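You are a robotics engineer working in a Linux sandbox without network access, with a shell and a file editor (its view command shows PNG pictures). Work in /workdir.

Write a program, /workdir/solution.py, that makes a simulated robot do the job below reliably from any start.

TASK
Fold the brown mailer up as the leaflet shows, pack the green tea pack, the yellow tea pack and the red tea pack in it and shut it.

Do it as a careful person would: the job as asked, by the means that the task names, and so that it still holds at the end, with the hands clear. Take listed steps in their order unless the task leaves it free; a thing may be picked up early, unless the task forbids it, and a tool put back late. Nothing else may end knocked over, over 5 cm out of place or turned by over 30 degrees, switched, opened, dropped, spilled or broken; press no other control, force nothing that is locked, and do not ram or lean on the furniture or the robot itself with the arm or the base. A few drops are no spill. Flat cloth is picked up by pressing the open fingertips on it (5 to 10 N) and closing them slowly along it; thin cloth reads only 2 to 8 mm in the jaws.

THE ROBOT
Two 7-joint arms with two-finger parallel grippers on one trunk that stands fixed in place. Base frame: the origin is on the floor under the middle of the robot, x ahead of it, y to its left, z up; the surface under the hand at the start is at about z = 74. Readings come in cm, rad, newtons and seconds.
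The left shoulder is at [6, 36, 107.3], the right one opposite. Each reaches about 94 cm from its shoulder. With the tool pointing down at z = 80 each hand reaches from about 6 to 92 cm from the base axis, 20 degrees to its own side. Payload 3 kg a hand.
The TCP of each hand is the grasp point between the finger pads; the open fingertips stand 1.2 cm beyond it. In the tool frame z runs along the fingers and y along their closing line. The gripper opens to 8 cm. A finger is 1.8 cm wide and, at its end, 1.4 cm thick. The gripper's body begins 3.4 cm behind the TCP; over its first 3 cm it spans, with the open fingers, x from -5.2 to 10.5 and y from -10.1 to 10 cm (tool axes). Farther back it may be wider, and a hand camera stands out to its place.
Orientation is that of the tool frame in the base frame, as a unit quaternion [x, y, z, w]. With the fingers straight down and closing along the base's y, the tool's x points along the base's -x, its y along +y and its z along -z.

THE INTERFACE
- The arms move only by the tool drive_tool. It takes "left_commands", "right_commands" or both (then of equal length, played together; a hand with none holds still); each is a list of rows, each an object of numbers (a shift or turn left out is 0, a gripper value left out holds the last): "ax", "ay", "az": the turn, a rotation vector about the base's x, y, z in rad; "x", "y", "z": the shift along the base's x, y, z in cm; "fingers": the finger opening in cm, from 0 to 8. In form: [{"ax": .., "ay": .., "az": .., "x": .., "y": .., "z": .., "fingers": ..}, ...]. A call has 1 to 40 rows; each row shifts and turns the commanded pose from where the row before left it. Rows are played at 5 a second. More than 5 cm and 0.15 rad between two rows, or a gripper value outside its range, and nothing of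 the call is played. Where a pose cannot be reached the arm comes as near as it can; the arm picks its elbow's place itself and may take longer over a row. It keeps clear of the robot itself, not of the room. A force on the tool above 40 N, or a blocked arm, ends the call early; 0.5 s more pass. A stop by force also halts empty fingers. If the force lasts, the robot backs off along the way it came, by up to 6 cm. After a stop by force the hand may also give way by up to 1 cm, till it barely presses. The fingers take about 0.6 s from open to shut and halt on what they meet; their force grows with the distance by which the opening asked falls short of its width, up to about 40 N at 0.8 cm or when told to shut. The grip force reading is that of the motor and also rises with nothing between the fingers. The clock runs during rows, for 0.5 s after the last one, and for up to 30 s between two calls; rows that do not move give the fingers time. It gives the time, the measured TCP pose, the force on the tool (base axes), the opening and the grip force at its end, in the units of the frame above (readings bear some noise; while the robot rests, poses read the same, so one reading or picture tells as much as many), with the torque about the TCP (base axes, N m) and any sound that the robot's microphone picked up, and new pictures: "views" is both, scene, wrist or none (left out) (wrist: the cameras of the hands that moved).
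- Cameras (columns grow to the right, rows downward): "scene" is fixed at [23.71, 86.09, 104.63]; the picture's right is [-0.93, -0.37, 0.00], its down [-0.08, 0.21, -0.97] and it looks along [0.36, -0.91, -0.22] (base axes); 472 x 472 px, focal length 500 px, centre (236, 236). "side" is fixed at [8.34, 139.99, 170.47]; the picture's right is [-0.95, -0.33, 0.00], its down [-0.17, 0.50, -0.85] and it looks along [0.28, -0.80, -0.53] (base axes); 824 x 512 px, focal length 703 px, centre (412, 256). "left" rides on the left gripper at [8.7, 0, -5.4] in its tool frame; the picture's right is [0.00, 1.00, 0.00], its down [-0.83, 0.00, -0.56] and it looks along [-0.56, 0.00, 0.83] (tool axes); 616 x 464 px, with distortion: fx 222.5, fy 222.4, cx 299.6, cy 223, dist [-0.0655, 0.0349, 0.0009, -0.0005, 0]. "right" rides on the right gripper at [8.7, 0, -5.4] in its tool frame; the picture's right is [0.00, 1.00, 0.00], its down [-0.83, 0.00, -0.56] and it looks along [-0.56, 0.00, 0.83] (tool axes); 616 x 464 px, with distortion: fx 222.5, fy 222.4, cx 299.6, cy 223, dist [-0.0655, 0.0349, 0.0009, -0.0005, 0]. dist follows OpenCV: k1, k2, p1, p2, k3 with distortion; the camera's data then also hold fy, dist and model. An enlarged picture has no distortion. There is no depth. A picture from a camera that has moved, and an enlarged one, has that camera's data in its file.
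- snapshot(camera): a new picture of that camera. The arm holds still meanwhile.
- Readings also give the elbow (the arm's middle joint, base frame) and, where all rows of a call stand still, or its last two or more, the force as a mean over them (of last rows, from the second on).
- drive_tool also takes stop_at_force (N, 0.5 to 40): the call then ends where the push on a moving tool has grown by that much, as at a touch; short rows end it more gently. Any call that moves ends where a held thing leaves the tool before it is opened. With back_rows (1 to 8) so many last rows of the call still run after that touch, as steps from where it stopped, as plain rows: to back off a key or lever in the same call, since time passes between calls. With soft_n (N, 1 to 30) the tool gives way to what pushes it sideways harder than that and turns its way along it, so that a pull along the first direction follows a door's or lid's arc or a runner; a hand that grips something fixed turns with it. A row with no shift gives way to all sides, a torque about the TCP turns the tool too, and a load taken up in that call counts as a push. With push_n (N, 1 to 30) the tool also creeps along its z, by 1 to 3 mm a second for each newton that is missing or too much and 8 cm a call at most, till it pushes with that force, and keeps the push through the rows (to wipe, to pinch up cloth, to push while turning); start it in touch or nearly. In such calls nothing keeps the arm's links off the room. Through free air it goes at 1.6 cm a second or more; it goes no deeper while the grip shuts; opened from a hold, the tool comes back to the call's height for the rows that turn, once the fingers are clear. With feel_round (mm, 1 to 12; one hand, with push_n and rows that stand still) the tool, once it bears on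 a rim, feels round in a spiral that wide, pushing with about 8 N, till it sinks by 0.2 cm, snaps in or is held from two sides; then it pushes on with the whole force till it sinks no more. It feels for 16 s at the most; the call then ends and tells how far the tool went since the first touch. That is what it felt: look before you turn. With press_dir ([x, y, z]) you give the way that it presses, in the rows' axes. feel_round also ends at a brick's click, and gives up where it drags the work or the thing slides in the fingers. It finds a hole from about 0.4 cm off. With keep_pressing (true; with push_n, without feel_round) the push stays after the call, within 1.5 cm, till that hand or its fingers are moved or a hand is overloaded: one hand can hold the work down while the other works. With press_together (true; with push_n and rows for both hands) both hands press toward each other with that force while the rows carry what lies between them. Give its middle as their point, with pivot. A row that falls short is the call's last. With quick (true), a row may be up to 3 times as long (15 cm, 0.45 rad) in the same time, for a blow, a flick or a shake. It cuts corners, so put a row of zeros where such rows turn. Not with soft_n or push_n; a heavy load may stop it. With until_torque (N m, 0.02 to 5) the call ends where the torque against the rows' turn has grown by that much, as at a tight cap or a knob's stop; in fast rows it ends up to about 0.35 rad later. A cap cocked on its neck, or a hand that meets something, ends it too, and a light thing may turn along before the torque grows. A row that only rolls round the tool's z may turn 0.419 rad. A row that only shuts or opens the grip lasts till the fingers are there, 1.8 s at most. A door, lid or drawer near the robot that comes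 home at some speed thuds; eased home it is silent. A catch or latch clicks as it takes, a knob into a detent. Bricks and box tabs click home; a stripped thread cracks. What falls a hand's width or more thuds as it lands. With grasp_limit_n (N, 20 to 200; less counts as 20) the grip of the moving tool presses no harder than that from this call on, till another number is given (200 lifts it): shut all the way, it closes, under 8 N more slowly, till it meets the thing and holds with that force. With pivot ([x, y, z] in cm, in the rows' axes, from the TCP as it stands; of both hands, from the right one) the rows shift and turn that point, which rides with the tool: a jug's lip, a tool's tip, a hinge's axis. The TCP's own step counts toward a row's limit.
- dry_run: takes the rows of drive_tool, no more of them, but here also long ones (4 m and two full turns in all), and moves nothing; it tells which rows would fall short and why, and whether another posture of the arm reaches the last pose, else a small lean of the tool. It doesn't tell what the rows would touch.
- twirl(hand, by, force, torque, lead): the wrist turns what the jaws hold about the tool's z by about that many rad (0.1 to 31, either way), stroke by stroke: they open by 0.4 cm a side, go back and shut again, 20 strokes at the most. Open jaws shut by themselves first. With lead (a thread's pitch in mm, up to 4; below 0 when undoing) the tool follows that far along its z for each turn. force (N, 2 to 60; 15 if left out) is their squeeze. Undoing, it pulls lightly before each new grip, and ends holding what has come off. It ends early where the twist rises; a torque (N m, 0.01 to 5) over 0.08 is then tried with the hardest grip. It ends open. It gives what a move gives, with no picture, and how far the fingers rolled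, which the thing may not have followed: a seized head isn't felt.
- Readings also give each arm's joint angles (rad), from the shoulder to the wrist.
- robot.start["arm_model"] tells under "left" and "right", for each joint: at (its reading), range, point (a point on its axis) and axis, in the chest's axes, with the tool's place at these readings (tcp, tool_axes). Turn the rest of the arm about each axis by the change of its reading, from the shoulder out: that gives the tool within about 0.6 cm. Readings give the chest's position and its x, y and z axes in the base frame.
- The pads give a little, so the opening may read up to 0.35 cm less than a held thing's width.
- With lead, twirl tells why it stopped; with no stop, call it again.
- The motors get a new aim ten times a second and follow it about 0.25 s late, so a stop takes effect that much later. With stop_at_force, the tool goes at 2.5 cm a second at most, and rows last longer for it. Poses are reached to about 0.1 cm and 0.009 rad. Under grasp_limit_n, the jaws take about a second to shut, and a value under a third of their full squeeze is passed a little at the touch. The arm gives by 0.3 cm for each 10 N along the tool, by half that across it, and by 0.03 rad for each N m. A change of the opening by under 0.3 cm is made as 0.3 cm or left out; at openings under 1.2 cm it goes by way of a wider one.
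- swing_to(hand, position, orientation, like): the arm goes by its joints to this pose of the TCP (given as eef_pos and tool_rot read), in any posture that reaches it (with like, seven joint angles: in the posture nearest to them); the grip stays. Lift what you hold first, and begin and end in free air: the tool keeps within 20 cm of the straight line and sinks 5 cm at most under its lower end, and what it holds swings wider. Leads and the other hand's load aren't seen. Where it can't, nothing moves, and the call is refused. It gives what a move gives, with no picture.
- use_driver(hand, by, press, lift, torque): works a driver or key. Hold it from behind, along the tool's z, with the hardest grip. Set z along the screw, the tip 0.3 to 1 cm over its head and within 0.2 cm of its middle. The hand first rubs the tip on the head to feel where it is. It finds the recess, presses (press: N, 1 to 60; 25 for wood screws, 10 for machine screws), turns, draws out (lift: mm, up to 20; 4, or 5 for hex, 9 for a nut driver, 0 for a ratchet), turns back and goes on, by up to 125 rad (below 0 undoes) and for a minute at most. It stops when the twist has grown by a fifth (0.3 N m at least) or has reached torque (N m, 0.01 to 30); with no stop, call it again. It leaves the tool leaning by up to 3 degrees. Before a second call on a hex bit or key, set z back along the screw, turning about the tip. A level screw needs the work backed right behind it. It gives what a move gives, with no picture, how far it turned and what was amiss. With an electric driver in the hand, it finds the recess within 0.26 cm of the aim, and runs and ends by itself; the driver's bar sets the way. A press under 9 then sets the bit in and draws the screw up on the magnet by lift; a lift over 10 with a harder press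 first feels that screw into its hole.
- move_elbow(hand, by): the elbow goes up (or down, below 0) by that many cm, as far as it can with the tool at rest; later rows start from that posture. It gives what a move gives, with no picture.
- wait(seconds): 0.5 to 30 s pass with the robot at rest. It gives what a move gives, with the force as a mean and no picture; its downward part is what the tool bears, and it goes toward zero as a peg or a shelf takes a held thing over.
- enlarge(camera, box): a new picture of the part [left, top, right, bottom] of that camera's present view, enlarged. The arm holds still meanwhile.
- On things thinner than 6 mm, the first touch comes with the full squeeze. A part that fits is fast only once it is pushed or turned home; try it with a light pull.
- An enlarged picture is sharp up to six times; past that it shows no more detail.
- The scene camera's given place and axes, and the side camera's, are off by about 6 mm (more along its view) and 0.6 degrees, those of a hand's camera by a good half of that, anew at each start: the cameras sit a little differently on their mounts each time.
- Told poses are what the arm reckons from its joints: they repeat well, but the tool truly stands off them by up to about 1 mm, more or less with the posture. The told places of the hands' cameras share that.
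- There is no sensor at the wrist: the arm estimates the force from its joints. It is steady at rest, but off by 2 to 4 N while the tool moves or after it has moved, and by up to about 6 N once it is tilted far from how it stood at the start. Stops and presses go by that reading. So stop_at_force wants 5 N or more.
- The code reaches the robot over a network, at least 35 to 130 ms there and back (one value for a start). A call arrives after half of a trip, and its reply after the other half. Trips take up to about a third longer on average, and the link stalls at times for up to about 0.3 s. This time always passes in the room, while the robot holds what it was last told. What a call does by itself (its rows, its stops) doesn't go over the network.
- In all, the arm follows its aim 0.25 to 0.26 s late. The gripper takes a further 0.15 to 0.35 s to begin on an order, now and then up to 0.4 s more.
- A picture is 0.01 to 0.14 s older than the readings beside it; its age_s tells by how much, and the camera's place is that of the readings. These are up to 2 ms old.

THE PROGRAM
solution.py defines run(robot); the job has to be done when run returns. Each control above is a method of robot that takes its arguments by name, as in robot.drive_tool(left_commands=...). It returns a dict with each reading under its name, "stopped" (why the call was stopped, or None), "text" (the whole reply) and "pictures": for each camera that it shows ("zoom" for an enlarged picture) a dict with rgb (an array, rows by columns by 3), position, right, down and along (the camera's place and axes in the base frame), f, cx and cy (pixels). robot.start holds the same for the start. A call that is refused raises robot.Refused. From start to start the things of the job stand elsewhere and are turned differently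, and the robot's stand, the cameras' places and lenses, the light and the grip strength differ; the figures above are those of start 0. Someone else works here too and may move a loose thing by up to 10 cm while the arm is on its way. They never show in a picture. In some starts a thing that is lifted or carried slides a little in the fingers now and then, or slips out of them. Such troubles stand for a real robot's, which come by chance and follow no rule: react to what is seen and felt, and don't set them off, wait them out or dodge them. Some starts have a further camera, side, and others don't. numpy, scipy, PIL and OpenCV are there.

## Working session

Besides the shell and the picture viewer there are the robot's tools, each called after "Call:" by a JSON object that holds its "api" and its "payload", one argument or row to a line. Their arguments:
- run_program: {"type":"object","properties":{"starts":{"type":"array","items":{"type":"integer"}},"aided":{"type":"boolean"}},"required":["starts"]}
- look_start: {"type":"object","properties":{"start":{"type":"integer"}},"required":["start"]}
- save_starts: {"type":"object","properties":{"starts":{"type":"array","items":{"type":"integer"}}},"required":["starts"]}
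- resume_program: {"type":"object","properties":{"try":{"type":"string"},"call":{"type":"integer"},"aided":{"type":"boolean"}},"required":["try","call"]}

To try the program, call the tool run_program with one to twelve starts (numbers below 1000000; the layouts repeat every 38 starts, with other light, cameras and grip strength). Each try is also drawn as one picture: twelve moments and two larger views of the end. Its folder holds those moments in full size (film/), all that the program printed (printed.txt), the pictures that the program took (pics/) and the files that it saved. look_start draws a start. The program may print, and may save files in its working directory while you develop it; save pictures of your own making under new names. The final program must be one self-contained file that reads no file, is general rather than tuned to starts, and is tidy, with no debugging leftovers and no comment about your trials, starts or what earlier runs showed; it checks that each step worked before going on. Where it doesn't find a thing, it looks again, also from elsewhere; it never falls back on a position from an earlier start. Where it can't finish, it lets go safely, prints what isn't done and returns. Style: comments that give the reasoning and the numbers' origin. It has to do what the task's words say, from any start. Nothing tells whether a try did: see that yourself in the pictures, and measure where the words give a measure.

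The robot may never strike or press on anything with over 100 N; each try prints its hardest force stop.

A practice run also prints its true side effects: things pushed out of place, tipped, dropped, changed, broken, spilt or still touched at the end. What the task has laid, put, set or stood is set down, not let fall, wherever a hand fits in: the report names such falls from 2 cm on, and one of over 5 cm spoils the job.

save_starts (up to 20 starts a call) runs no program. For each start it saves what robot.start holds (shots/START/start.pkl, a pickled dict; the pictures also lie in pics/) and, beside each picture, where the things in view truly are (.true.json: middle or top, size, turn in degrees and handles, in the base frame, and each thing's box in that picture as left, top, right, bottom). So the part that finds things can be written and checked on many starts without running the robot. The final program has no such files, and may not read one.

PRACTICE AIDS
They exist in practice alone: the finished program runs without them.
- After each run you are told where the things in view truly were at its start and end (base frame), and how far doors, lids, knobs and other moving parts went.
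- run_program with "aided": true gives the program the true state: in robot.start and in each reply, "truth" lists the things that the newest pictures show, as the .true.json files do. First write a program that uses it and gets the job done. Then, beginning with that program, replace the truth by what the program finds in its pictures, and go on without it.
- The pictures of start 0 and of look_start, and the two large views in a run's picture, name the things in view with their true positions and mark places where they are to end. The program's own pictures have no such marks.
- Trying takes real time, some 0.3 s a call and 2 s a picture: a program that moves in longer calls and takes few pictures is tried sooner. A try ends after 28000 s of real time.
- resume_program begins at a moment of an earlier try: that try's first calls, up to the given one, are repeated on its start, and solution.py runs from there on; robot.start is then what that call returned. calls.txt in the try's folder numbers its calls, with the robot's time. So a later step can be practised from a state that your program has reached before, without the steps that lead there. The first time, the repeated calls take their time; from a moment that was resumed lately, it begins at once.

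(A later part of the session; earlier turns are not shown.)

Call:
{"api": "run_program", "payload": {
  "starts": [26],
  "aided": true
}}

```text
start 26: the program ran to its end; ended at 83 s after 57 calls; force stops 0; side effects: parcel is still touched; picture: runs/024_start26/film.png
truly, at the start (base frame, cm): brown mailer middle [59.0, -10.0, 74.1], turned -91.0 degrees; green tea pack middle [79.3, 19.6, 75.5], turned -99.0 degrees; brown mailer inside top [59.4, -10.0, 74.3], turned -91.0 degrees; yellow tea pack middle [70.9, -37.1, 75.5], turned 90.0 degrees; red tea pack middle [87.6, -27.3, 75.5], turned 176.0 degrees; brown mailer left inner wall middle [59.3, 9.1, 74.1], turned to 0.0 degrees (shut 90.0, open 0.0); brown mailer left wall top middle [59.2, 5.9, 74.1], turned to 0.0 degrees (shut 90.0, open 0.0); brown mailer left front ear middle [50.5, 2.2, 74.1], turned to -0.0 degrees (shut 90.0, open 0.0); brown mailer left outer wall middle [59.2, 2.7, 74.1], turned to -0.0 degrees (shut 90.0, open 0.0); brown mailer left back ear middle [67.8, 2.0, 74.1], turned to 0.0 degrees (shut 90.0, open 0.0); brown mailer front wall middle [50.3, -9.9, 74.1], turned to -0.0 degrees (shut 90.0, open 0.0); brown mailer right front ear middle [50.2, -22.0, 74.1], turned to -0.0 degrees (shut 90.0, open 0.0); brown mailer right inner wall middle [58.8, -29.2, 74.1], turned to 0.0 degrees (shut 90.0, open 0.0); brown mailer right wall top middle [58.8, -26.0, 74.1], turned to 0.0 degrees (shut 90.0, open 0.0); brown mailer back wall middle [67.8, -10.1, 74.1], turned to -0.0 degrees (shut 90.0, open 0.0); brown mailer left lid wing middle [76.7, 0.6, 74.1], turned to 0.0 degrees (shut 90.0, open 0.0)
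truly, at the end (base frame, cm): brown mailer middle [58.0, 0.9, 74.1], turned 178.0 degrees; green tea pack middle [79.3, 19.6, 75.5], turned -99.0 degrees; brown mailer inside top [58.0, 0.5, 74.3], turned 178.0 degrees; yellow tea pack middle [70.9, -37.1, 75.5], turned 90.0 degrees; red tea pack middle [87.6, -27.3, 75.5], turned 176.0 degrees; brown mailer front wall middle [58.3, 8.6, 76.3], turned to 49.6 degrees (shut 90.0, open 0.0); brown mailer back wall middle [57.7, -7.9, 74.6], turned to 9.2 degrees (shut 90.0, open 0.0); brown mailer right outer wall middle [45.2, 1.3, 74.1], turned to -0.3 degrees (shut 90.0, open 0.0); brown mailer left outer wall middle [70.7, 0.4, 74.2], turned to 0.1 degrees (shut 90.0, open 0.0); brown mailer right lid wing middle [47.0, -16.0, 77.1], turned to 36.8 degrees (shut 90.0, open 0.0); brown mailer right front ear middle [46.2, 9.0, 76.3], turned to 0.0 degrees (shut 90.0, open 0.0); brown mailer right back ear middle [45.6, -7.3, 74.6], turned to 0.0 degrees (shut 90.0, open 0.0); brown mailer left front ear middle [70.3, 8.1, 76.3], turned to 0.0 degrees (shut 90.0, open 0.0); brown mailer left back ear middle [69.8, -8.2, 74.6], turned to 0.2 degrees (shut 90.0, open 0.0); brown mailer right wall top middle [42.0, 1.4, 74.1], turned to 0.0 degrees (shut 90.0, open 0.0); brown mailer left wall top middle [74.0, 0.3, 74.2], turned to 0.0 degrees (shut 90.0, open 0.0)
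truly, parts that move: brown mailer left inner wall turns from 90 (shut) to 0 (open) degrees: 0 at the start, 0 to 0 on the way, 0 at the end; brown mailer left wall top turns from 90 (shut) to 0 (open) degrees: 0 at the start, 0 to 0 on the way, 0 at the end; brown mailer left front ear turns from 90 (shut) to 0 (open) degrees: -0 at the start, -0 to -0 on the way, 0 at the end; brown mailer left outer wall turns from 90 (shut) to 0 (open) degrees: -0 at the start, -0 to 0.2 on the way, 0.1 at the end; brown mailer left back ear turns from 90 (shut) to 0 (open) degrees: 0 at the start, 0 to 0.2 on the way, 0.2 at the end; brown mailer front wall turns from 90 (shut) to 0 (open) degrees: -0 at the start, -0 to 88.2 on the way, 49.6 at the end; brown mailer right front ear turns from 90 (shut) to 0 (open) degrees: -0 at the start, -0 to -0 on the way, 0 at the end; brown mailer right inner wall turns from 90 (shut) to 0 (open) degrees: 0 at the start, 0 to 0 on the way, 0 at the end
[7] pressed  | 59.0 -10.1 74.1 -91.0 0 L [0 6 8] R [-2  0  2]
[11] front FW=88 | 59.9 -10.0 74.1 -87.0 0 L [4 2 5] R [-8  1  2]
[15] front rest FW=50 | 59.9 -10.0 74.1 -87.0 0 L [ 1  4 -4] R [-2  2  1]
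[26] pinched FW=74 | 60.1 -10.0 74.1 -87.0 0 L [3 3 2] R [0 1 0]
[29] in C FW=74 | 57.5 -0.1 74.1 -180.0 0 L [0 4 5] R [0 0 1]
[39] pressed FW=50 | 57.5 -0.1 74.1 180.0 0 L [-1  5  5] R [0 0 3]
[42] back 20 BW=11 FW=50 L=10 RLW=4 | 58.0 0.9 74.1 178.0 0 L [0 8 6] R [-3 -5 -1]
[45] back 50 BW=34 FW=50 L=7 RLW=60 TF=-9 | 58.0 1.0 74.1 178.0 0 L [0 7 6] R [-1 -4  1]
[48] back 80 BW=9 FW=50 RLW=37 | 58.0 0.9 74.1 178.0 0 L [0 6 6] R [2 0 1]
[51] back 100 BW=9 FW=50 RLW=37 | 58.0 0.9 74.1 178.0 0 L [0 6 6] R [1 0 2]
[57] back rest BW=9 FW=50 RLW=37 | 58.0 0.9 74.1 178.0 0 L [0 6 6] R [1 1 1]
```

```bash
cd /workdir && ls && cat core.py
```

```text
core.py
dev.py
e.py
fake.py
kin.py
lg.py
lib0.py
log.txt
m1.png
m2.png
mk
model.py
mont.py
pics
runs
shots
solution.py
stages.py
start0
summ.py
vis.py
import numpy as np
from scipy.spatial.transform import Rotation as Rot
TABLE=74.0
HANDS=('left','right')
def A(*v): return np.array(v,float)
def unit(v): v=np.asarray(v,float); return v/np.linalg.norm(v)
def sind(a): return np.sin(np.radians(a))
def cosd(a): return np.cos(np.radians(a))
def turn(axis,deg): return Rot.from_rotvec(unit(axis)*np.radians(deg))
EX,EY,EZ=np.eye(3)
def tool(cam,lean=0,toward=None):
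    """fingers down, camera toward cam, then the wrist leaned by so many degrees toward a level direction"""
    x=unit(cam); R=Rot.from_matrix(np.c_[x,np.cross(-EZ,x),-EZ])
    return R if not lean else turn(np.cross(EZ,cam if toward is None else toward),lean)*R
def steps(a,b,d): return np.linspace(a,b,1+max(1,int(np.ceil(abs(b-a)/d))))
TIP=(0,0,1.2)
class Frame:
    def __init__(s,p,R): s.p=np.asarray(p,float); s.R=R
    @staticmethod
    def flat(x,y,yaw): return Frame((x,y,TABLE),turn(EZ,yaw))
    @property
    def yaw(s): v=s.R.apply(EX); return np.degrees(np.arctan2(v[1],v[0]))
    def __call__(s,q): return s.p+s.R.apply(q)
    def local(s,q): return s.R.inv().apply(np.asarray(q,float)-s.p)
    def at(s,point,R,off=TIP,g=None):
        R=s.R*R; return (s(point)-R.apply(off),R,g)
    def about(s,point,axis,deg):
        R=s.R*turn(axis,deg); return Frame(s(point)-R.apply(point),R)
class Trouble(Exception): pass
def rod(k,t):
    K=np.array([[0,-k[2],k[1]],[k[2],0,-k[0]],[-k[1],k[0],0]]); return np.eye(3)+np.sin(t)*K+(1-np.cos(t))*K@K
class Arm:
    def __init__(s,start,h):
        m=start['arm_model'][h]; c=np.array(start['chest position']); C=np.array(start['chest axes']).T
        s.q0=np.array(m['at']); s.lim=np.array(m['range']); s.pt=np.array(m['point'])@C.T+c; s.ax=np.array(m['axis'])@C.T
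        s.ax/=np.linalg.norm(s.ax,axis=1)[:,None]
        s.tcp=C@m['tcp']+c; s.R0=C@np.array(m['tool_axes']).T
    def fk(s,q):
        R=np.eye(3); t=np.zeros(3); P=[]; Z=[]
        for i in range(7):
            p=R@s.pt[i]+t; z=R@s.ax[i]; P.append(p); Z.append(z)
            Q=rod(z,q[i]-s.q0[i]); R=Q@R; t=Q@(t-p)+p
        return R@s.tcp+t,R@s.R0,np.array(P),np.array(Z)
    def ik(s,p,R,q,it=50,ns=0.15):
        R=R.as_matrix(); q=np.array(q,float); mid=s.lim.mean(1); half=(s.lim[:,1]-s.lim[:,0])/2
        for k in range(it):
            x,M,P,Z=s.fk(q)
            e=np.r_[(p-x)/30,Rot.from_matrix(R@M.T).as_rotvec()]
            J=np.r_[np.cross(Z,x-P).T/30,Z.T]
            Ji=J.T@np.linalg.inv(J@J.T+1e-4*np.eye(6))
            u=(q-mid)/half
            dq=Ji@e+(np.eye(7)-Ji@J)@(-ns*(u**5*2+0.15*u))*(k<it-3)
            q=np.clip(q+dq*min(1,0.35/max(1e-9,abs(dq).max())),*s.lim.T)
        x,M,P,Z=s.fk(q)
        err=max(np.linalg.norm(p-x),30*Rot.from_matrix(R@M.T).magnitude())
        return q,(np.minimum(q-s.lim[:,0],s.lim[:,1]-q).min() if err<0.3 else -err)
class Bot:
    def __init__(s,robot,start=None):
        s.robot=robot; s.r=robot.start; s.n=0
        s.arm={h:Arm(start or robot.start,h) for h in HANDS}
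        s.aim={h:s.pose(h) for h in HANDS}
    def pose(s,h): return np.array(s.r[h+'_eef_pos'],float),Rot.from_quat(s.r[h+'_tool_rot'])
    def force(s,h): return np.array(s.r[h+'_wrist_force'])
    def joints(s,h): return np.array(s.r[h+'_joint angles'])
    def call(s,name,**k):
        s.n+=1; r=getattr(s.robot,name)(**k)
        if 'left_eef_pos' in r: s.r=r
        return r
    def wait(s,t): s.call('wait',seconds=t)
    def rewind(s,h,p,R):
        """rotation vector from the present aim to R that keeps joint 7 in its range"""
        p0,R0=s.aim[h]; base=s.arm[h].pt[0]; side=1 if h=='left' else -1
        z0,z1=R0.apply(EZ),R.apply(EZ); ax=np.cross(z0,z1); n=np.linalg.norm(ax)
        swing=Rot.from_rotvec(ax/n*np.arctan2(n,z0@z1)) if n>1e-6 else Rot.identity()
        twist=((swing*R0).inv()*R).as_rotvec()[2]
        az=lambda q:np.arctan2(q[1]-base[1],q[0]-base[0])
        q7=s.joints(h)[6]-side*(twist+az(p)-az(p0))
        k=np.round((q7-s.arm[h].lim[6].mean())/(2*np.pi))
        return swing,twist+side*2*np.pi*k
    def fly(s,h,p,R,g=None):
        """waypoints of a free move to (p,R) that turn the wrist the way its range allows"""
        p0,R0=s.aim[h]; swing,twist=s.rewind(h,p,R); n=1+int(abs(twist)/0.8)
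        return [(p0+(p-p0)*t,Rot.from_rotvec(swing.as_rotvec()*t)*R0*Rot.from_rotvec([0,0,twist*t]),g) for t in np.arange(1,n+1)/n]
    def go(s,ways,v=3.0,w=0.13,rest=1,**k):
        W={h:(x if isinstance(x,list) else [x]) for h,x in ways.items()}
        rows={h:[] for h in W}; cur={h:s.aim[h] for h in W}
        for i in range(max(len(x) for x in W.values())):
            n=1; seg={}
            for h in W:
                t=W[h][min(i,len(W[h])-1)]
                p=cur[h][0] if t[0] is None else np.asarray(t[0],float); R=cur[h][1] if t[1] is None else t[1]
                dp=p-cur[h][0]; dr=(R*cur[h][1].inv()).as_rotvec()
                n=max(n,int(np.ceil(np.linalg.norm(dp)/v-1e-6)),int(np.ceil(np.linalg.norm(dr)/w-1e-6)))
                seg[h]=(dp,dr,t[2] if len(t)>2 else None); cur[h]=(p,R)
            for h,(dp,dr,g) in seg.items():
                row=dict(zip(('x','y','z','ax','ay','az'),map(float,np.r_[dp,dr]/n)))
                if g is not None: row['fingers']=float(np.clip(g,0,8))
                rows[h]+=[dict(row) for _ in range(n)]
        for h in W: rows[h]+=[{'x':0.0}]*rest
        N=len(rows[h])
        for i in range(0,N,40):
            r=s.call('drive_tool',**{h+'_commands':rows[h][i:i+40] for h in W},**k)
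            if r['stopped']:
                for h in HANDS if 'stop_at_force' not in k else W: s.aim[h]=s.pose(h)
                return s.failed(r['stopped'])
            short=[h for h in W if h+' hand out of reach' in r['text']]
            if short:
                s.failed([l for l in r['text'].split('\n') if 'out of reach' in l])
                if i+40>=N:
                    for h in short:
                        if np.linalg.norm(s.pose(h)[0]-cur[h][0])>0.5 or (s.pose(h)[1]*cur[h][1].inv()).magnitude()>0.03: cur[h]=s.pose(h)
        s.aim.update(cur)
        return True
    def failed(s,why): print('  !!',s.n,str(why)[:170]); return False
    def lift(s,hands,z,g=None):
        return s.go({h:(A(*s.aim[h][0][:2],max(TABLE+z,s.aim[h][0][2])),None,g) for h in hands})
    def grip(s,h,g,rest=4): return s.go({h:(None,None,g)},rest=rest)
```

```bash
cd /workdir && cat dev.py stages.py e.py fake.py lg.py mk
```

```text
import pickle,os
class Dev(Bot):
    def __init__(s,robot):
        s.T={}; Bot.__init__(s,robot,robot.start if 'arm_model' in robot.start else MODEL); s.upd(robot.start); s.fake=type(robot).__name__=='Fake'
    def upd(s,r):
        tr=r.get('truth')
        if isinstance(tr,dict): tr=tr.get('things',tr)
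        for t in tr or []: s.T[t['name']]=dict(t,n=s.n)
    def call(s,name,**k):
        r=Bot.call(s,name,**k); s.upd(r)
        with open('log.txt','a') as f: f.write('#### %d %s\n%s\n'%(s.n,name,r['text']))
        return r
    def ang(s,tag='',cam=('left','right'),F=True):
        if s.fake: s.robot.mark(tag); return
        n0=s.n+1
        for c in ([cam] if isinstance(cam,str) else cam): s.call('snapshot',camera=c)
        o=[''.join(w[0] for w in n.split()[2:]).upper()+'=%.0f'%t['now'] for n,t in sorted(s.T.items()) if 'now' in t and t['n']>=n0 and abs(t['now'])>0.6]
        m=s.T['brown mailer']
        print('[%d]'%s.n,tag,' '.join(o),'|',*m['centre'],m['yaw'],m['tilt'],*(('L',s.force('left').round().astype(int),'R',s.force('right').round().astype(int)) if F else ()))
    def now(s,name): return s.T['brown mailer '+name]['now'] if not s.fake else 59
    def zoom(s,half=24,cam='side',at=None):
        if s.fake: return
        c=s.call('snapshot',camera=cam)['pictures'][cam] if not hasattr(s,'cam_'+cam) else getattr(s,'cam_'+cam); setattr(s,'cam_'+cam,c)
        d=(A(*s.T['brown mailer']['centre'])+[0,0,6] if at is None else at)-c['position']; z=d@c['along']; u=c['cx']+c['f']*(d@c['right'])/z; v=c['cy']+c['f']*(d@c['down'])/z; r=c['f']*half/z
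        H,W=c['rgb'].shape[:2]; s.call('enlarge',camera=cam,box=[int(max(0,u-r)),int(max(0,v-r*.75)),int(min(W,u+r)),int(min(H,v+r*.75))])
    def box(s,guess=None):
        if s.fake: return guess or s.robot.box
        s.call('snapshot',camera='side'); m=s.T['brown mailer']; yaw=m['yaw']
        P={n:A(*t['pivot']) for n,t in s.T.items() if 'pivot' in t and t['n']==s.n}
        for k in('outer wall',):
            if 'brown mailer left '+k in P and 'brown mailer right '+k in P:
                d=P['brown mailer right '+k]-P['brown mailer left '+k]; yaw+=np.clip((np.degrees(np.arctan2(d[1],d[0]))-yaw+180)%360-180,-.5,.5)
        return Frame.flat(m['centre'][0],m['centre'][1],yaw)
HY=5.91; HX=9.83
def wall_point(sy,th,X,r,out=0.0):
    """point r up the front (sy=-1) or back wall, out cm outside its mid-plane"""
    return A(X,sy*(HY+r*cosd(th)+out*sind(th)),0.15+r*sind(th)-out*cosd(th))
def goto(b,ways,z=20):
    """up, over and down to waypoints"""
    b.lift(list(ways),z)
    b.go({h:b.fly(h,A(*w[0][:2],max(w[0][2],TABLE+z)),w[1],w[2]) for h,w in ways.items()},v=4.5,w=0.145)
    return b.go(ways)
def raise_front(b,F):
    H=tool(EY,20); lowH=(0.75,0,1.2)
    P=lambda l:tool(-EY,l)
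    goto(b,{'left':F.at((-2.5,-1.5,1.5),H,lowH,8),'right':F.at((3,-13.5,1.5),P(22),(-.9,0,1.2),0)},12)
    b.go({'left':F.at((-2.5,-1.5,0.0),H,lowH),'right':F.at((3,-13.0,-0.5),P(22),(-.9,0,1.2))},v=0.4,rest=2)
    b.ang('pressed')
    def arc(a0,a1): return [F.at(wall_point(-1,a,3,np.interp(a,[0,40,70],[5.3,5.3,4.9]),.15),P(np.interp(a,[0,50],[22,32])),(-.9,0,np.interp(a,[0,45,70],[0.3,0.3,1.2]))) for a in steps(a0,a1,4)]
    b.go({'right':arc(0,103)}); b.wait(6); b.ang('front')
    b.go({'right':[F.at(wall_point(-1,a,3,4.9,.15),P(32),(-.9,0,1.2)) for a in steps(103,60,8)]+[F.at((3,-12,6),P(32))]})
    b.lift(['left'],8)
    b.ang('front rest')
def pinch_pose(F,X,th,cam,lean=0,r=3.6,g=None):
    """jaws over the front wall at angle th; cam=+-1 camera side along X; lean toward the camera"""
    return F.at(wall_point(-1,th,X,r),turn(EX,90-th)*tool(cam*EX,lean),TIP,g)
def pinch_front(b,h,F,X,th,cam,lean=0,to=90):
    w=pinch_pose(F,X,th,cam,lean,8.5,4)
    goto(b,{h:w},14)
    b.go({h:pinch_pose(F,X,th,cam,lean)},v=1.5); b.grip(h,0)
    b.go({h:[pinch_pose(F,X,a,cam,lean) for a in steps(th,to,5)]})
def drag(b,h,F,G,pose,centre=(0,5,0)):
    """slide the pinched blank from frame F to G; pose(frame) gives the hand's waypoint"""
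    dy=(G.yaw-F.yaw+180)%360-180; c0,c1=F(centre),G(centre); way=[]
    for t in steps(0,1,1/max(abs(dy)/5,np.linalg.norm(c1-c0)/1.5,1)):
        R=turn(EZ,F.yaw+dy*t); way.append(pose(Frame(c0+(c1-c0)*t-R.apply(centre),R)))
    b.go({h:way},rest=2)
def park(b,h): 
    s=1 if h=='left' else -1
    b.lift([h],22); b.go({h:b.fly(h,A(50,s*32,100),tool(-EX))},v=4.5,w=0.145)
def raise_back(b,F):
    H=tool(-EY,0); X=11.3
    P=lambda l:tool(EY,l)
    goto(b,{'left':F.at((0,-0.5,1.5),H,TIP,8),'right':F.at((X,24,1.5),P(20),(-.9,0,1.2),0)},12)
    b.go({'left':F.at((0,-0.5,0.0),H),'right':F.at((X,23,-0.7),P(20),(-.9,0,1.2))},v=0.4,rest=2)
    b.ang('pressed')
    def arc(a0,a1): return [F.at(wall_point(1,a,X,np.interp(a,[0,45,75,100],[14.9,14.6,13,10]),.15),P(np.interp(a,[0,45],[20,45])),(-.9,0,np.interp(a,[0,30,50],[0.0,0.0,1.2]))) for a in steps(a0,a1,3)]
    a0=0
    for a1 in(20,50,80,100):
        b.go({'right':arc(a0,a1)}); b.ang('back %d'%a1); a0=a1
    b.wait(6); b.zoom()
    b.go({'right':[F.at(wall_point(1,a,X,10,.15),P(45),(-.9,0,1.2)) for a in steps(100,65,5)]+[F.at((X,22,14),P(45))]}); b.ang('back rest')
def run(robot):
    b=Dev(robot); F=b.box(); edge=49
    raise_front(b,F); park(b,'right'); F=b.box(F)
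    pinch_front(b,'left',F,-3,59,-1,to=75); b.ang('pinched')
    G=Frame.flat(edge+8.3,0,-180)
    drag(b,'left',F,G,lambda f:pinch_pose(f,-3,75,-1)); b.ang('in C')
    b.go({'left':pinch_pose(G,-3,60,-1)}); b.grip('left',4); b.go({'left':pinch_pose(G,-3,60,-1,r=9)})
    raise_back(b,b.box(G))
"""kinematic stand-in: reports joint margins and hand clearances between marks"""
import numpy as np,pickle,sys
from core import *
def hand_boxes(g):
    B=[(A(0,0,-6.9),A(3.1,10.1,3.5),None),(A(-4.05,0,-6.1),A(1.15,1.7,1.9),None),(A(0,0,-19),A(4.2,4.2,8.6),None),
       (A(8.7+.56*1.15,0,-5.4-.83*1.15),A(2.1,2.1,1.15),turn(EY,-34).as_matrix()),(A(6,0,-9),A(3,.6,.6),None)]
    for s in(1,-1):
        B+=[(A(0,s*(g/2+.68),.3),A(.9,.68,.9),None),(A(0,s*(g/2+1.2),-1.3),A(.95,.8,.7),None),(A(0,s*(g/2+1.4),-2.7),A(1.05,1.1,.7),None)]
    return B
def pts(B):
    o=[]
    for c,h,M in B:
        G=np.stack(np.meshgrid(*[np.linspace(-x,x,2+int(x*1.5)) for x in h]),-1).reshape(-1,3); G=G[(abs(G)>h-1e-6).sum(1)>=2]
        o.append(c+(G if M is None else G@M.T))
    return np.vstack(o)
def sdf(B,P):
    d=[]
    for c,h,M in B:
        q=abs((P-c) if M is None else (P-c)@M)-h; d.append(np.linalg.norm(np.maximum(q,0),axis=1)+np.minimum(q.max(1),0))
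    return np.min(d,0)
class Fake:
    def __init__(s,box,n=26):
        s.box=box; s.start=pickle.load(open('/workdir/shots/%d/start.pkl'%n,'rb')); s.arm={h:Arm(s.start,h) for h in HANDS}
        s.p={h:(A(*s.start[h+'_eef_pos']),Rot.from_quat(s.start[h+'_tool_rot'])) for h in HANDS}; s.g={h:8 for h in HANDS}; s.q={h:s.arm[h].q0 for h in HANDS}; s.reset(); s.t=0
    def reset(s): s.m={'left':(9,0),'right':(9,0),'hh':99,'ww':99,'z':99}
    def mark(s,tag):
        m=s.m; print('%-14s'%tag,'L %.2f j%d R %.2f j%d'%(*m['left'],*m['right']),'hand-hand %.1f wrists %.0f body-z %.1f t=%.0f'%(m['hh'],m['ww'],m['z'],s.t)); s.reset()
    def reply(s):
        r={'stopped':None,'text':''}
        for h in HANDS: r.update({h+'_eef_pos':s.p[h][0],h+'_tool_rot':s.p[h][1].as_quat(),h+'_wrist_force':np.zeros(3),h+'_joint angles':s.q[h],h+'_opening':s.g[h]})
        return r
    def wait(s,seconds): s.t+=seconds; return s.reply()
    def drive_tool(s,**k):
        R={h:k[h+'_commands'] for h in HANDS if h+'_commands' in k}
        for i in range(len(next(iter(R.values())))):
            s.t+=.2
            for h in R:
                r=R[h][i]; d=A(*[r.get(a,0) for a in('x','y','z','ax','ay','az')]); s.g[h]=r.get('fingers',s.g[h])
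                if not d.any(): continue
                s.p[h]=(s.p[h][0]+d[:3],Rot.from_rotvec(d[3:])*s.p[h][1])
                s.q[h],m=s.arm[h].ik(*s.p[h],s.q[h],8); L=s.arm[h].lim
                s.m[h]=min(s.m[h],(m,1+int(np.minimum(s.q[h]-L[:,0],L[:,1]-s.q[h]).argmin())))
                s.m['z']=min(s.m['z'],(s.p[h][1].apply(pts(hand_boxes(0)[:5]))+s.p[h][0])[:,2].min()-TABLE)
            (a,Ra),(b,Rb)=s.p['left'],s.p['right']
            if np.linalg.norm(a-b)<40:
                Ba,Bb=hand_boxes(s.g['left']),hand_boxes(s.g['right'])
                s.m['hh']=min(s.m['hh'],sdf(Bb,Rb.inv().apply(Ra.apply(pts(Ba))+a-b)).min(),sdf(Ba,Ra.inv().apply(Rb.apply(pts(Bb))+b-a)).min())
                W=[s.arm[h].fk(s.q[h])[2] for h in HANDS]; S=[np.vstack([np.linspace(P[3],P[4],8),np.linspace(P[4],P[6],3),np.linspace(P[6],s.p[h][0],4)[:3]]) for P,h in zip(W,HANDS)]
                s.m['ww']=min(s.m['ww'],np.linalg.norm(S[0][:,None]-S[1],axis=2).min())
        s.t+=.5
        return s.reply()
if __name__=='__main__':
    G={}; exec(open('solution.py').read(),G); G['run'](Fake(Frame.flat(*map(float,sys.argv[1:4]))))
import re,sys,glob
run=sorted(glob.glob('runs/*'))[-1] if len(sys.argv)<4 else glob.glob('runs/%s*'%sys.argv[3])[0]
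t=open(run+'/log.txt').read().split('#### ')[1:]
a,b=int(sys.argv[1]),int(sys.argv[2])
for x in t:
    n=int(x.split()[0])
    if a<=n<=b and 'eef_pos' in x:
        g=lambda k:re.search(k+r': (.*)',x).group(1).replace(' ','')
        ex=[l[:200] for l in x.split('\n')[1:] if l and not l.startswith(('t:','left','right','chest','stops so'))]
        print(x.split('\n')[0],*[h[0].upper()+' '+' '.join(g(h+k) for k in('_eef_pos','_wrist_force','_opening','_joint angles')) for h in('left','right')],ex)
#!/bin/bash
cd /workdir; cat core.py model.py dev.py stages.py e.py > solution.py
```

View /workdir/start0/pics/000_side.png

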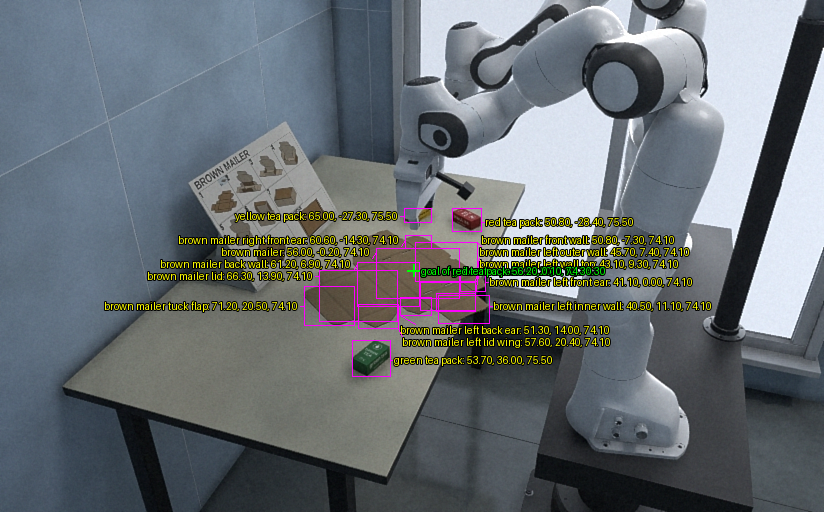

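```bash
cd /workdir && ls runs runs/024_start26 runs/024_start26/pics | head -80; ls pics | head; cat shots/0/pics/*side*.true.json | head -c 5000
```

```text
runs:
003_start0
004_start0
005_start0
006_start3
007_start3
008_start3
009_start3
010_start3
011_start3
012_start3
013_start3
014_start26
015_start26
016_start26
017_start26
018_start26
019_start26
020_start26
021_start26
022_start26
023_start26
024_start26

runs/024_start26:
calls.txt
film
film.png
log.txt
pics
printed.txt
solution.py

runs/024_start26/pics:
000_left.json
000_left.png
000_right.json
000_right.png
000_scene.json
000_scene.png
000_side.json
000_side.png
001_side.json
001_side.png
007_left.json
007_left.png
008_right.json
008_right.png
013_left.json
013_left.png
014_right.json
014_right.png
017_left.json
017_left.png
018_right.json
018_right.png
022_side.json
022_side.png
031_left.json
031_left.png
032_right.json
032_right.png
035_left.json
035_left.png
036_right.json
036_right.png
040_side.json
040_side.png
047_left.json
047_left.png
048_right.json
048_right.png
050_left.json
050_left.png
051_right.json
051_right.png
054_left.json
054_left.png
055_right.json
055_right.png
{"time_s": 0.0, "things": [{"name": "brown mailer", "centre": [56.0, -0.2, 74.1], "size": [19.6, 11.8, 0.3], "yaw": -36.0, "tilt": 0, "foot_top_z": [74.0, 74.3], "box": [376, 248, 459, 298]}, {"name": "green tea pack", "centre": [53.7, 36.0, 75.5], "size": [4.0, 7.6, 3.0], "yaw": 163.0, "tilt": 0, "foot_top_z": [74.0, 77.0], "box": [352, 340, 390, 376]}, {"name": "brown mailer inside", "top": [56.2, 0.1, 74.3], "size": [15.2, 9.1], "yaw": -36.0}, {"name": "yellow tea pack", "centre": [65.0, -27.3, 75.5], "size": [4.0, 7.6, 3.0], "yaw": -21.0, "tilt": 0, "foot_top_z": [74.0, 77.0], "box": [404, 208, 431, 222]}, {"name": "red tea pack",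 "centre": [50.8, -28.4, 75.5], "size": [4.0, 7.6, 3.0], "yaw": 60.0, "tilt": 0, "foot_top_z": [74.0, 77.0], "box": [452, 208, 481, 231]}, {"name": "brown mailer left back ear", "centre": [51.3, 14.0, 74.1], "handles": [[49.4, 14.9, 74.1]], "moves": "turns", "axis": [0.59, 0.81, 0.0], "pivot": [53.6, 12.6, 74.1], "now": 0.0, "shut_open": [90.0, 0.0], "box": [400, 297, 431, 315]}, {"name": "brown mailer left lid wing", "centre": [57.6, 20.4, 74.1], "handles": [[56.8, 22.5, 74.1]], "moves": "turns", "axis": [0.59, 0.81, 0.0], "pivot": [59.2, 18.9, 74.1], "now": 0.0, "shut_open": [90.0, 0.0], "box": [358, 304, 398, 328]}, {"name": "brown mailer left wall top", "centre": [43.1, 9.3, 74.1], "moves": "turns", "axis": [0.59, 0.81, 0.0], "pivot": [43.4, 9.1, 74.1], "now": 0.0, "shut_open": [90.0, 0.0], "box": [436, 293, 475, 311]}, {"name": "brown mailer left outer wall", "centre": [45.7, 7.4, 74.1], "moves": "turns", "axis": [0.59, 0.81, 0.0], "pivot": [48.0, 5.6, 74.1], "now": -0.0, "shut_open": [90.0, 0.0], "box": [420, 282, 475, 310]}, {"name": "brown mailer left inner wall", "centre": [40.5, 11.1, 74.1], "handles": [[38.8, 12.4, 74.1]], "moves": "turns", "axis": [0.59, 0.81, 0.0], "pivot": [42.8, 9.5, 74.1], "now": 0.0, "shut_open": [90.0, 0.0], "box": [438, 295, 489, 323]}, {"name": "brown mailer back wall", "centre": [61.2, 6.9, 74.1], "moves": "turns", "axis": [0.81, -0.59, 0.0], "pivot": [59.5, 4.6, 74.1], "now": -0.0, "shut_open": [90.0, 0.0], "box": [357, 262, 419, 306]}, {"name": "brown mailer right front ear", "centre": [60.6, -14.3, 74.1], "handles": [[62.5, -15.3, 74.1]], "moves": "turns", "axis": [-0.59, -0.81, 0.0], "pivot": [58.4, -13.0, 74.1], "now": -0.0, "shut_open": [90.0, 0.0], "box": [405, 235, 431, 248]}, {"name": "brown mailer lid", "centre": [66.3, 13.9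, 74.1], "moves": "turns", "axis": [0.81, -0.59, 0.0], "pivot": [62.9, 9.2, 74.1], "now": -0.0, "shut_open": [90.0, 0.0], "box": [319, 270, 397, 321]}, {"name": "brown mailer left front ear", "centre": [41.1, 0.0, 74.1], "handles": [[39.6, 1.5, 74.1]], "moves": "turns", "axis": [0.59, 0.81, 0.0], "pivot": [43.1, -1.7, 74.1], "now": -0.0, "shut_open": [90.0, 0.0], "box": [460, 274, 485, 291]}, {"name": "brown mailer tuck flap", "centre": [71.2, 20.5, 74.1], "handles": [[72.2, 22.0, 74.1]], "moves": "turns", "axis": [0.81, -0.59, 0.0], "pivot": [69.7, 18.5, 74.1], "now": -0.0, "shut_open": [90.0, 0.0], "box": [304, 286, 354, 325]}, {"name": "brown mailer front wall", "centre": [50.8, -7.3, 74.1], "moves": "turns", "axis": [-0.81, 0.59, 0.0], "pivot": [52.5, -4.9, 74.1], "now": 0.0, "shut_open": [90.0, 0.0], "box": [415, 242, 477, 281]}]}
```

View /workdir/runs/024_start26/film.png

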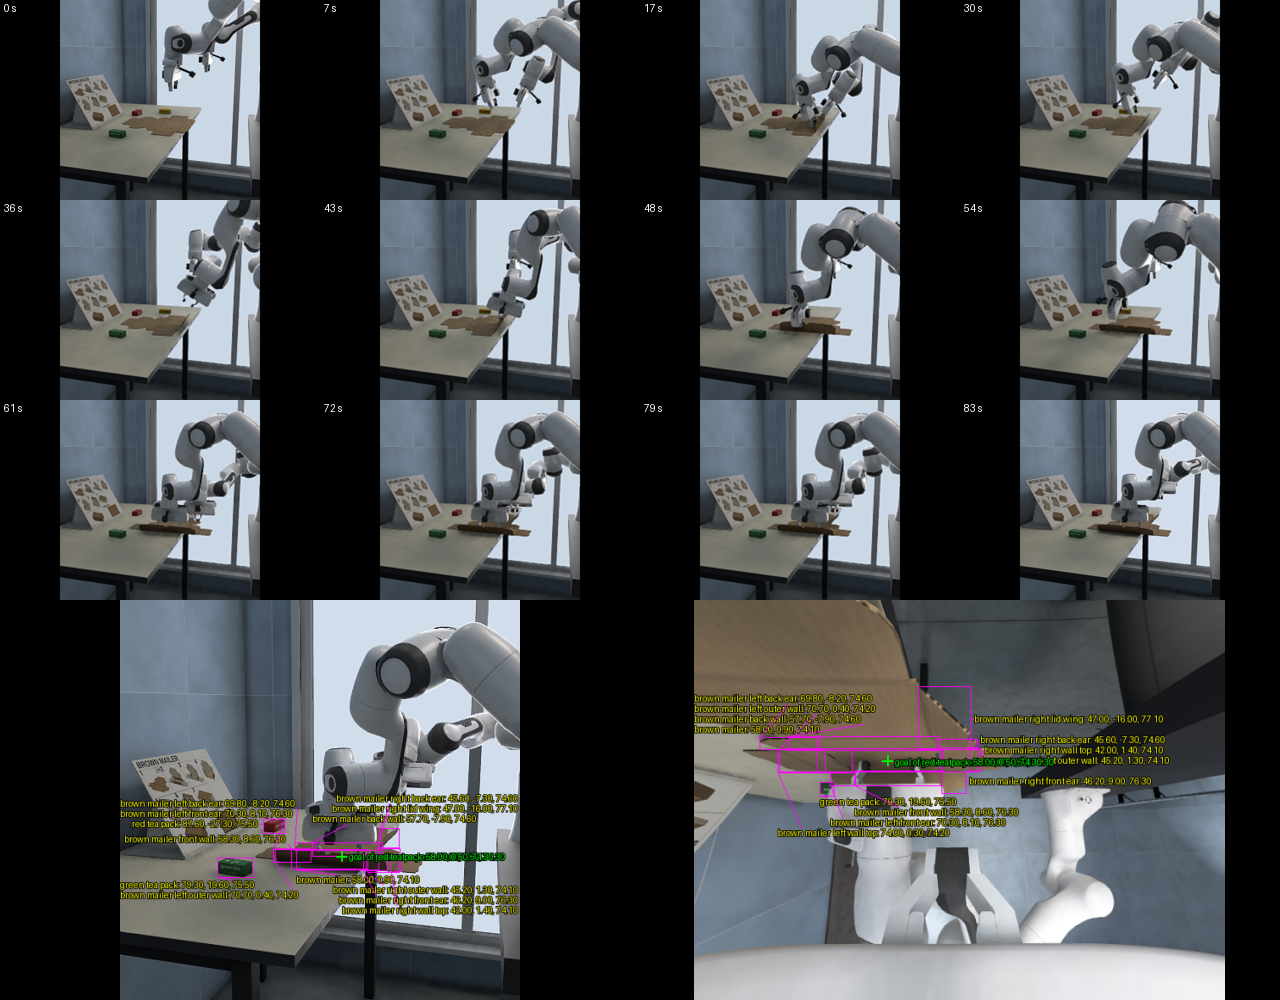

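```bash
cd /workdir && cat runs/024_start26/printed.txt; cat vis.py mont.py; ls runs/00[345]*/pics
```

```text
[7] pressed  | 59.0 -10.1 74.1 -91.0 0 L [0 6 8] R [-2  0  2]
[11] front FW=88 | 59.9 -10.0 74.1 -87.0 0 L [4 2 5] R [-8  1  2]
[15] front rest FW=50 | 59.9 -10.0 74.1 -87.0 0 L [ 1  4 -4] R [-2  2  1]
[26] pinched FW=74 | 60.1 -10.0 74.1 -87.0 0 L [3 3 2] R [0 1 0]
[29] in C FW=74 | 57.5 -0.1 74.1 -180.0 0 L [0 4 5] R [0 0 1]
[39] pressed FW=50 | 57.5 -0.1 74.1 180.0 0 L [-1  5  5] R [0 0 3]
[42] back 20 BW=11 FW=50 L=10 RLW=4 | 58.0 0.9 74.1 178.0 0 L [0 8 6] R [-3 -5 -1]
[45] back 50 BW=34 FW=50 L=7 RLW=60 TF=-9 | 58.0 1.0 74.1 178.0 0 L [0 7 6] R [-1 -4  1]
[48] back 80 BW=9 FW=50 RLW=37 | 58.0 0.9 74.1 178.0 0 L [0 6 6] R [2 0 1]
[51] back 100 BW=9 FW=50 RLW=37 | 58.0 0.9 74.1 178.0 0 L [0 6 6] R [1 0 2]
[57] back rest BW=9 FW=50 RLW=37 | 58.0 0.9 74.1 178.0 0 L [0 6 6] R [1 1 1]
import numpy as np, json, cv2
from PIL import Image
def load(p):
    d=json.load(open(p.replace('.png','.json'))); d={k:(np.array(v) if isinstance(v,list) else v) for k,v in d.items()}
    d['rgb']=np.array(Image.open(p).convert('RGB')); return d
def project(c,P):
    P=np.asarray(P,float)-c['position']
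    z=P@c['along']; x=P@c['right']/z; y=P@c['down']/z
    if 'dist' in c and c['dist'] is not None:
        k1,k2,p1,p2,k3=c['dist']; r2=x*x+y*y; g=1+k1*r2+k2*r2*r2+k3*r2**3
        x,y=x*g+2*p1*x*y+p2*(r2+2*x*x), y*g+p1*(r2+2*y*y)+2*p2*x*y
    return np.stack([c['f']*x+c['cx'],c.get('fy',c['f'])*y+c['cy']],-1),z
def ortho(c,org,yaw,xr,yr,res,z):
    xs=np.arange(xr[0],xr[1],1/res); ys=np.arange(yr[1],yr[0],-1/res)
    X,Y=np.meshgrid(xs,ys); cs,sn=np.cos(yaw),np.sin(yaw)
    P=np.stack([org[0]+cs*X-sn*Y,org[1]+sn*X+cs*Y,0*X+z],-1)
    uv,d=project(c,P)
    return cv2.remap(c['rgb'],(uv[...,0]-.5).astype('f4'),(uv[...,1]-.5).astype('f4'),cv2.INTER_CUBIC)
import sys
from PIL import Image, ImageDraw
def mont(paths,out,cols=3,rot=False,scale=1.0,label=True):
    ims=[Image.open(p).convert('RGB') if isinstance(p,str) else Image.fromarray(p) for p in paths]
    if rot: ims=[i.rotate(180) for i in ims]
    if scale!=1: ims=[i.resize((int(i.width*scale),int(i.height*scale)),Image.LANCZOS) for i in ims]
    w=max(i.width for i in ims);h=max(i.height for i in ims)
    W=Image.new('RGB',(w*cols,h*((len(ims)+cols-1)//cols)))
    d=ImageDraw.Draw(W)
    for k,im in enumerate(ims):
        W.paste(im,(w*(k%cols),h*(k//cols)))
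        if label and isinstance(paths[k],str): d.text((w*(k%cols)+3,h*(k//cols)+3),paths[k].split('/')[-1],fill=(255,255,0))
    W.save(out)
if __name__=='__main__':
    mont(sys.argv[4:],sys.argv[1],int(sys.argv[2]),scale=float(sys.argv[3]))
runs/003_start0/pics:
000_left.json
000_left.png
000_right.json
000_right.png
000_scene.json
000_scene.png
000_side.json
000_side.png
001_zoom.json
001_zoom.png
003_right.json
003_right.png
005_zoom.json
005_zoom.png
006_right.json
006_right.png
007_right.json
007_right.png
008_zoom.json
008_zoom.png

runs/004_start0/pics:
000_left.json
000_left.png
000_right.json
000_right.png
000_scene.json
000_scene.png
000_side.json
000_side.png
004_right.json
004_right.png
005_zoom.json
005_zoom.png
006_zoom.json
006_zoom.png
007_zoom.json
007_zoom.png
008_zoom.json
008_zoom.png
009_zoom.json
009_zoom.png
010_zoom.json
010_zoom.png
011_right.json
011_right.png
013_zoom.json
013_zoom.png
014_zoom.json
014_zoom.png
015_zoom.json
015_zoom.png
016_zoom.json
016_zoom.png
017_zoom.json
017_zoom.png

runs/005_start0/pics:
000_left.json
000_left.png
000_right.json
000_right.png
000_scene.json
000_scene.png
000_side.json
000_side.png
002_right.json
002_right.png
003_right.json
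003_right.png
005_zoom.json
005_zoom.png
008_zoom.json
008_zoom.png
009_zoom.json
009_zoom.png
014_zoom.json
014_zoom.png
015_zoom.json
015_zoom.png
018_zoom.json
018_zoom.png
```

```bash
cd /workdir && python mont.py m1.png 4 0.5 runs/004_start0/pics/0*zoom.png && python -c "
from PIL import Image; print(Image.open('m1.png').size)"
```

```text
(1232, 693)
```

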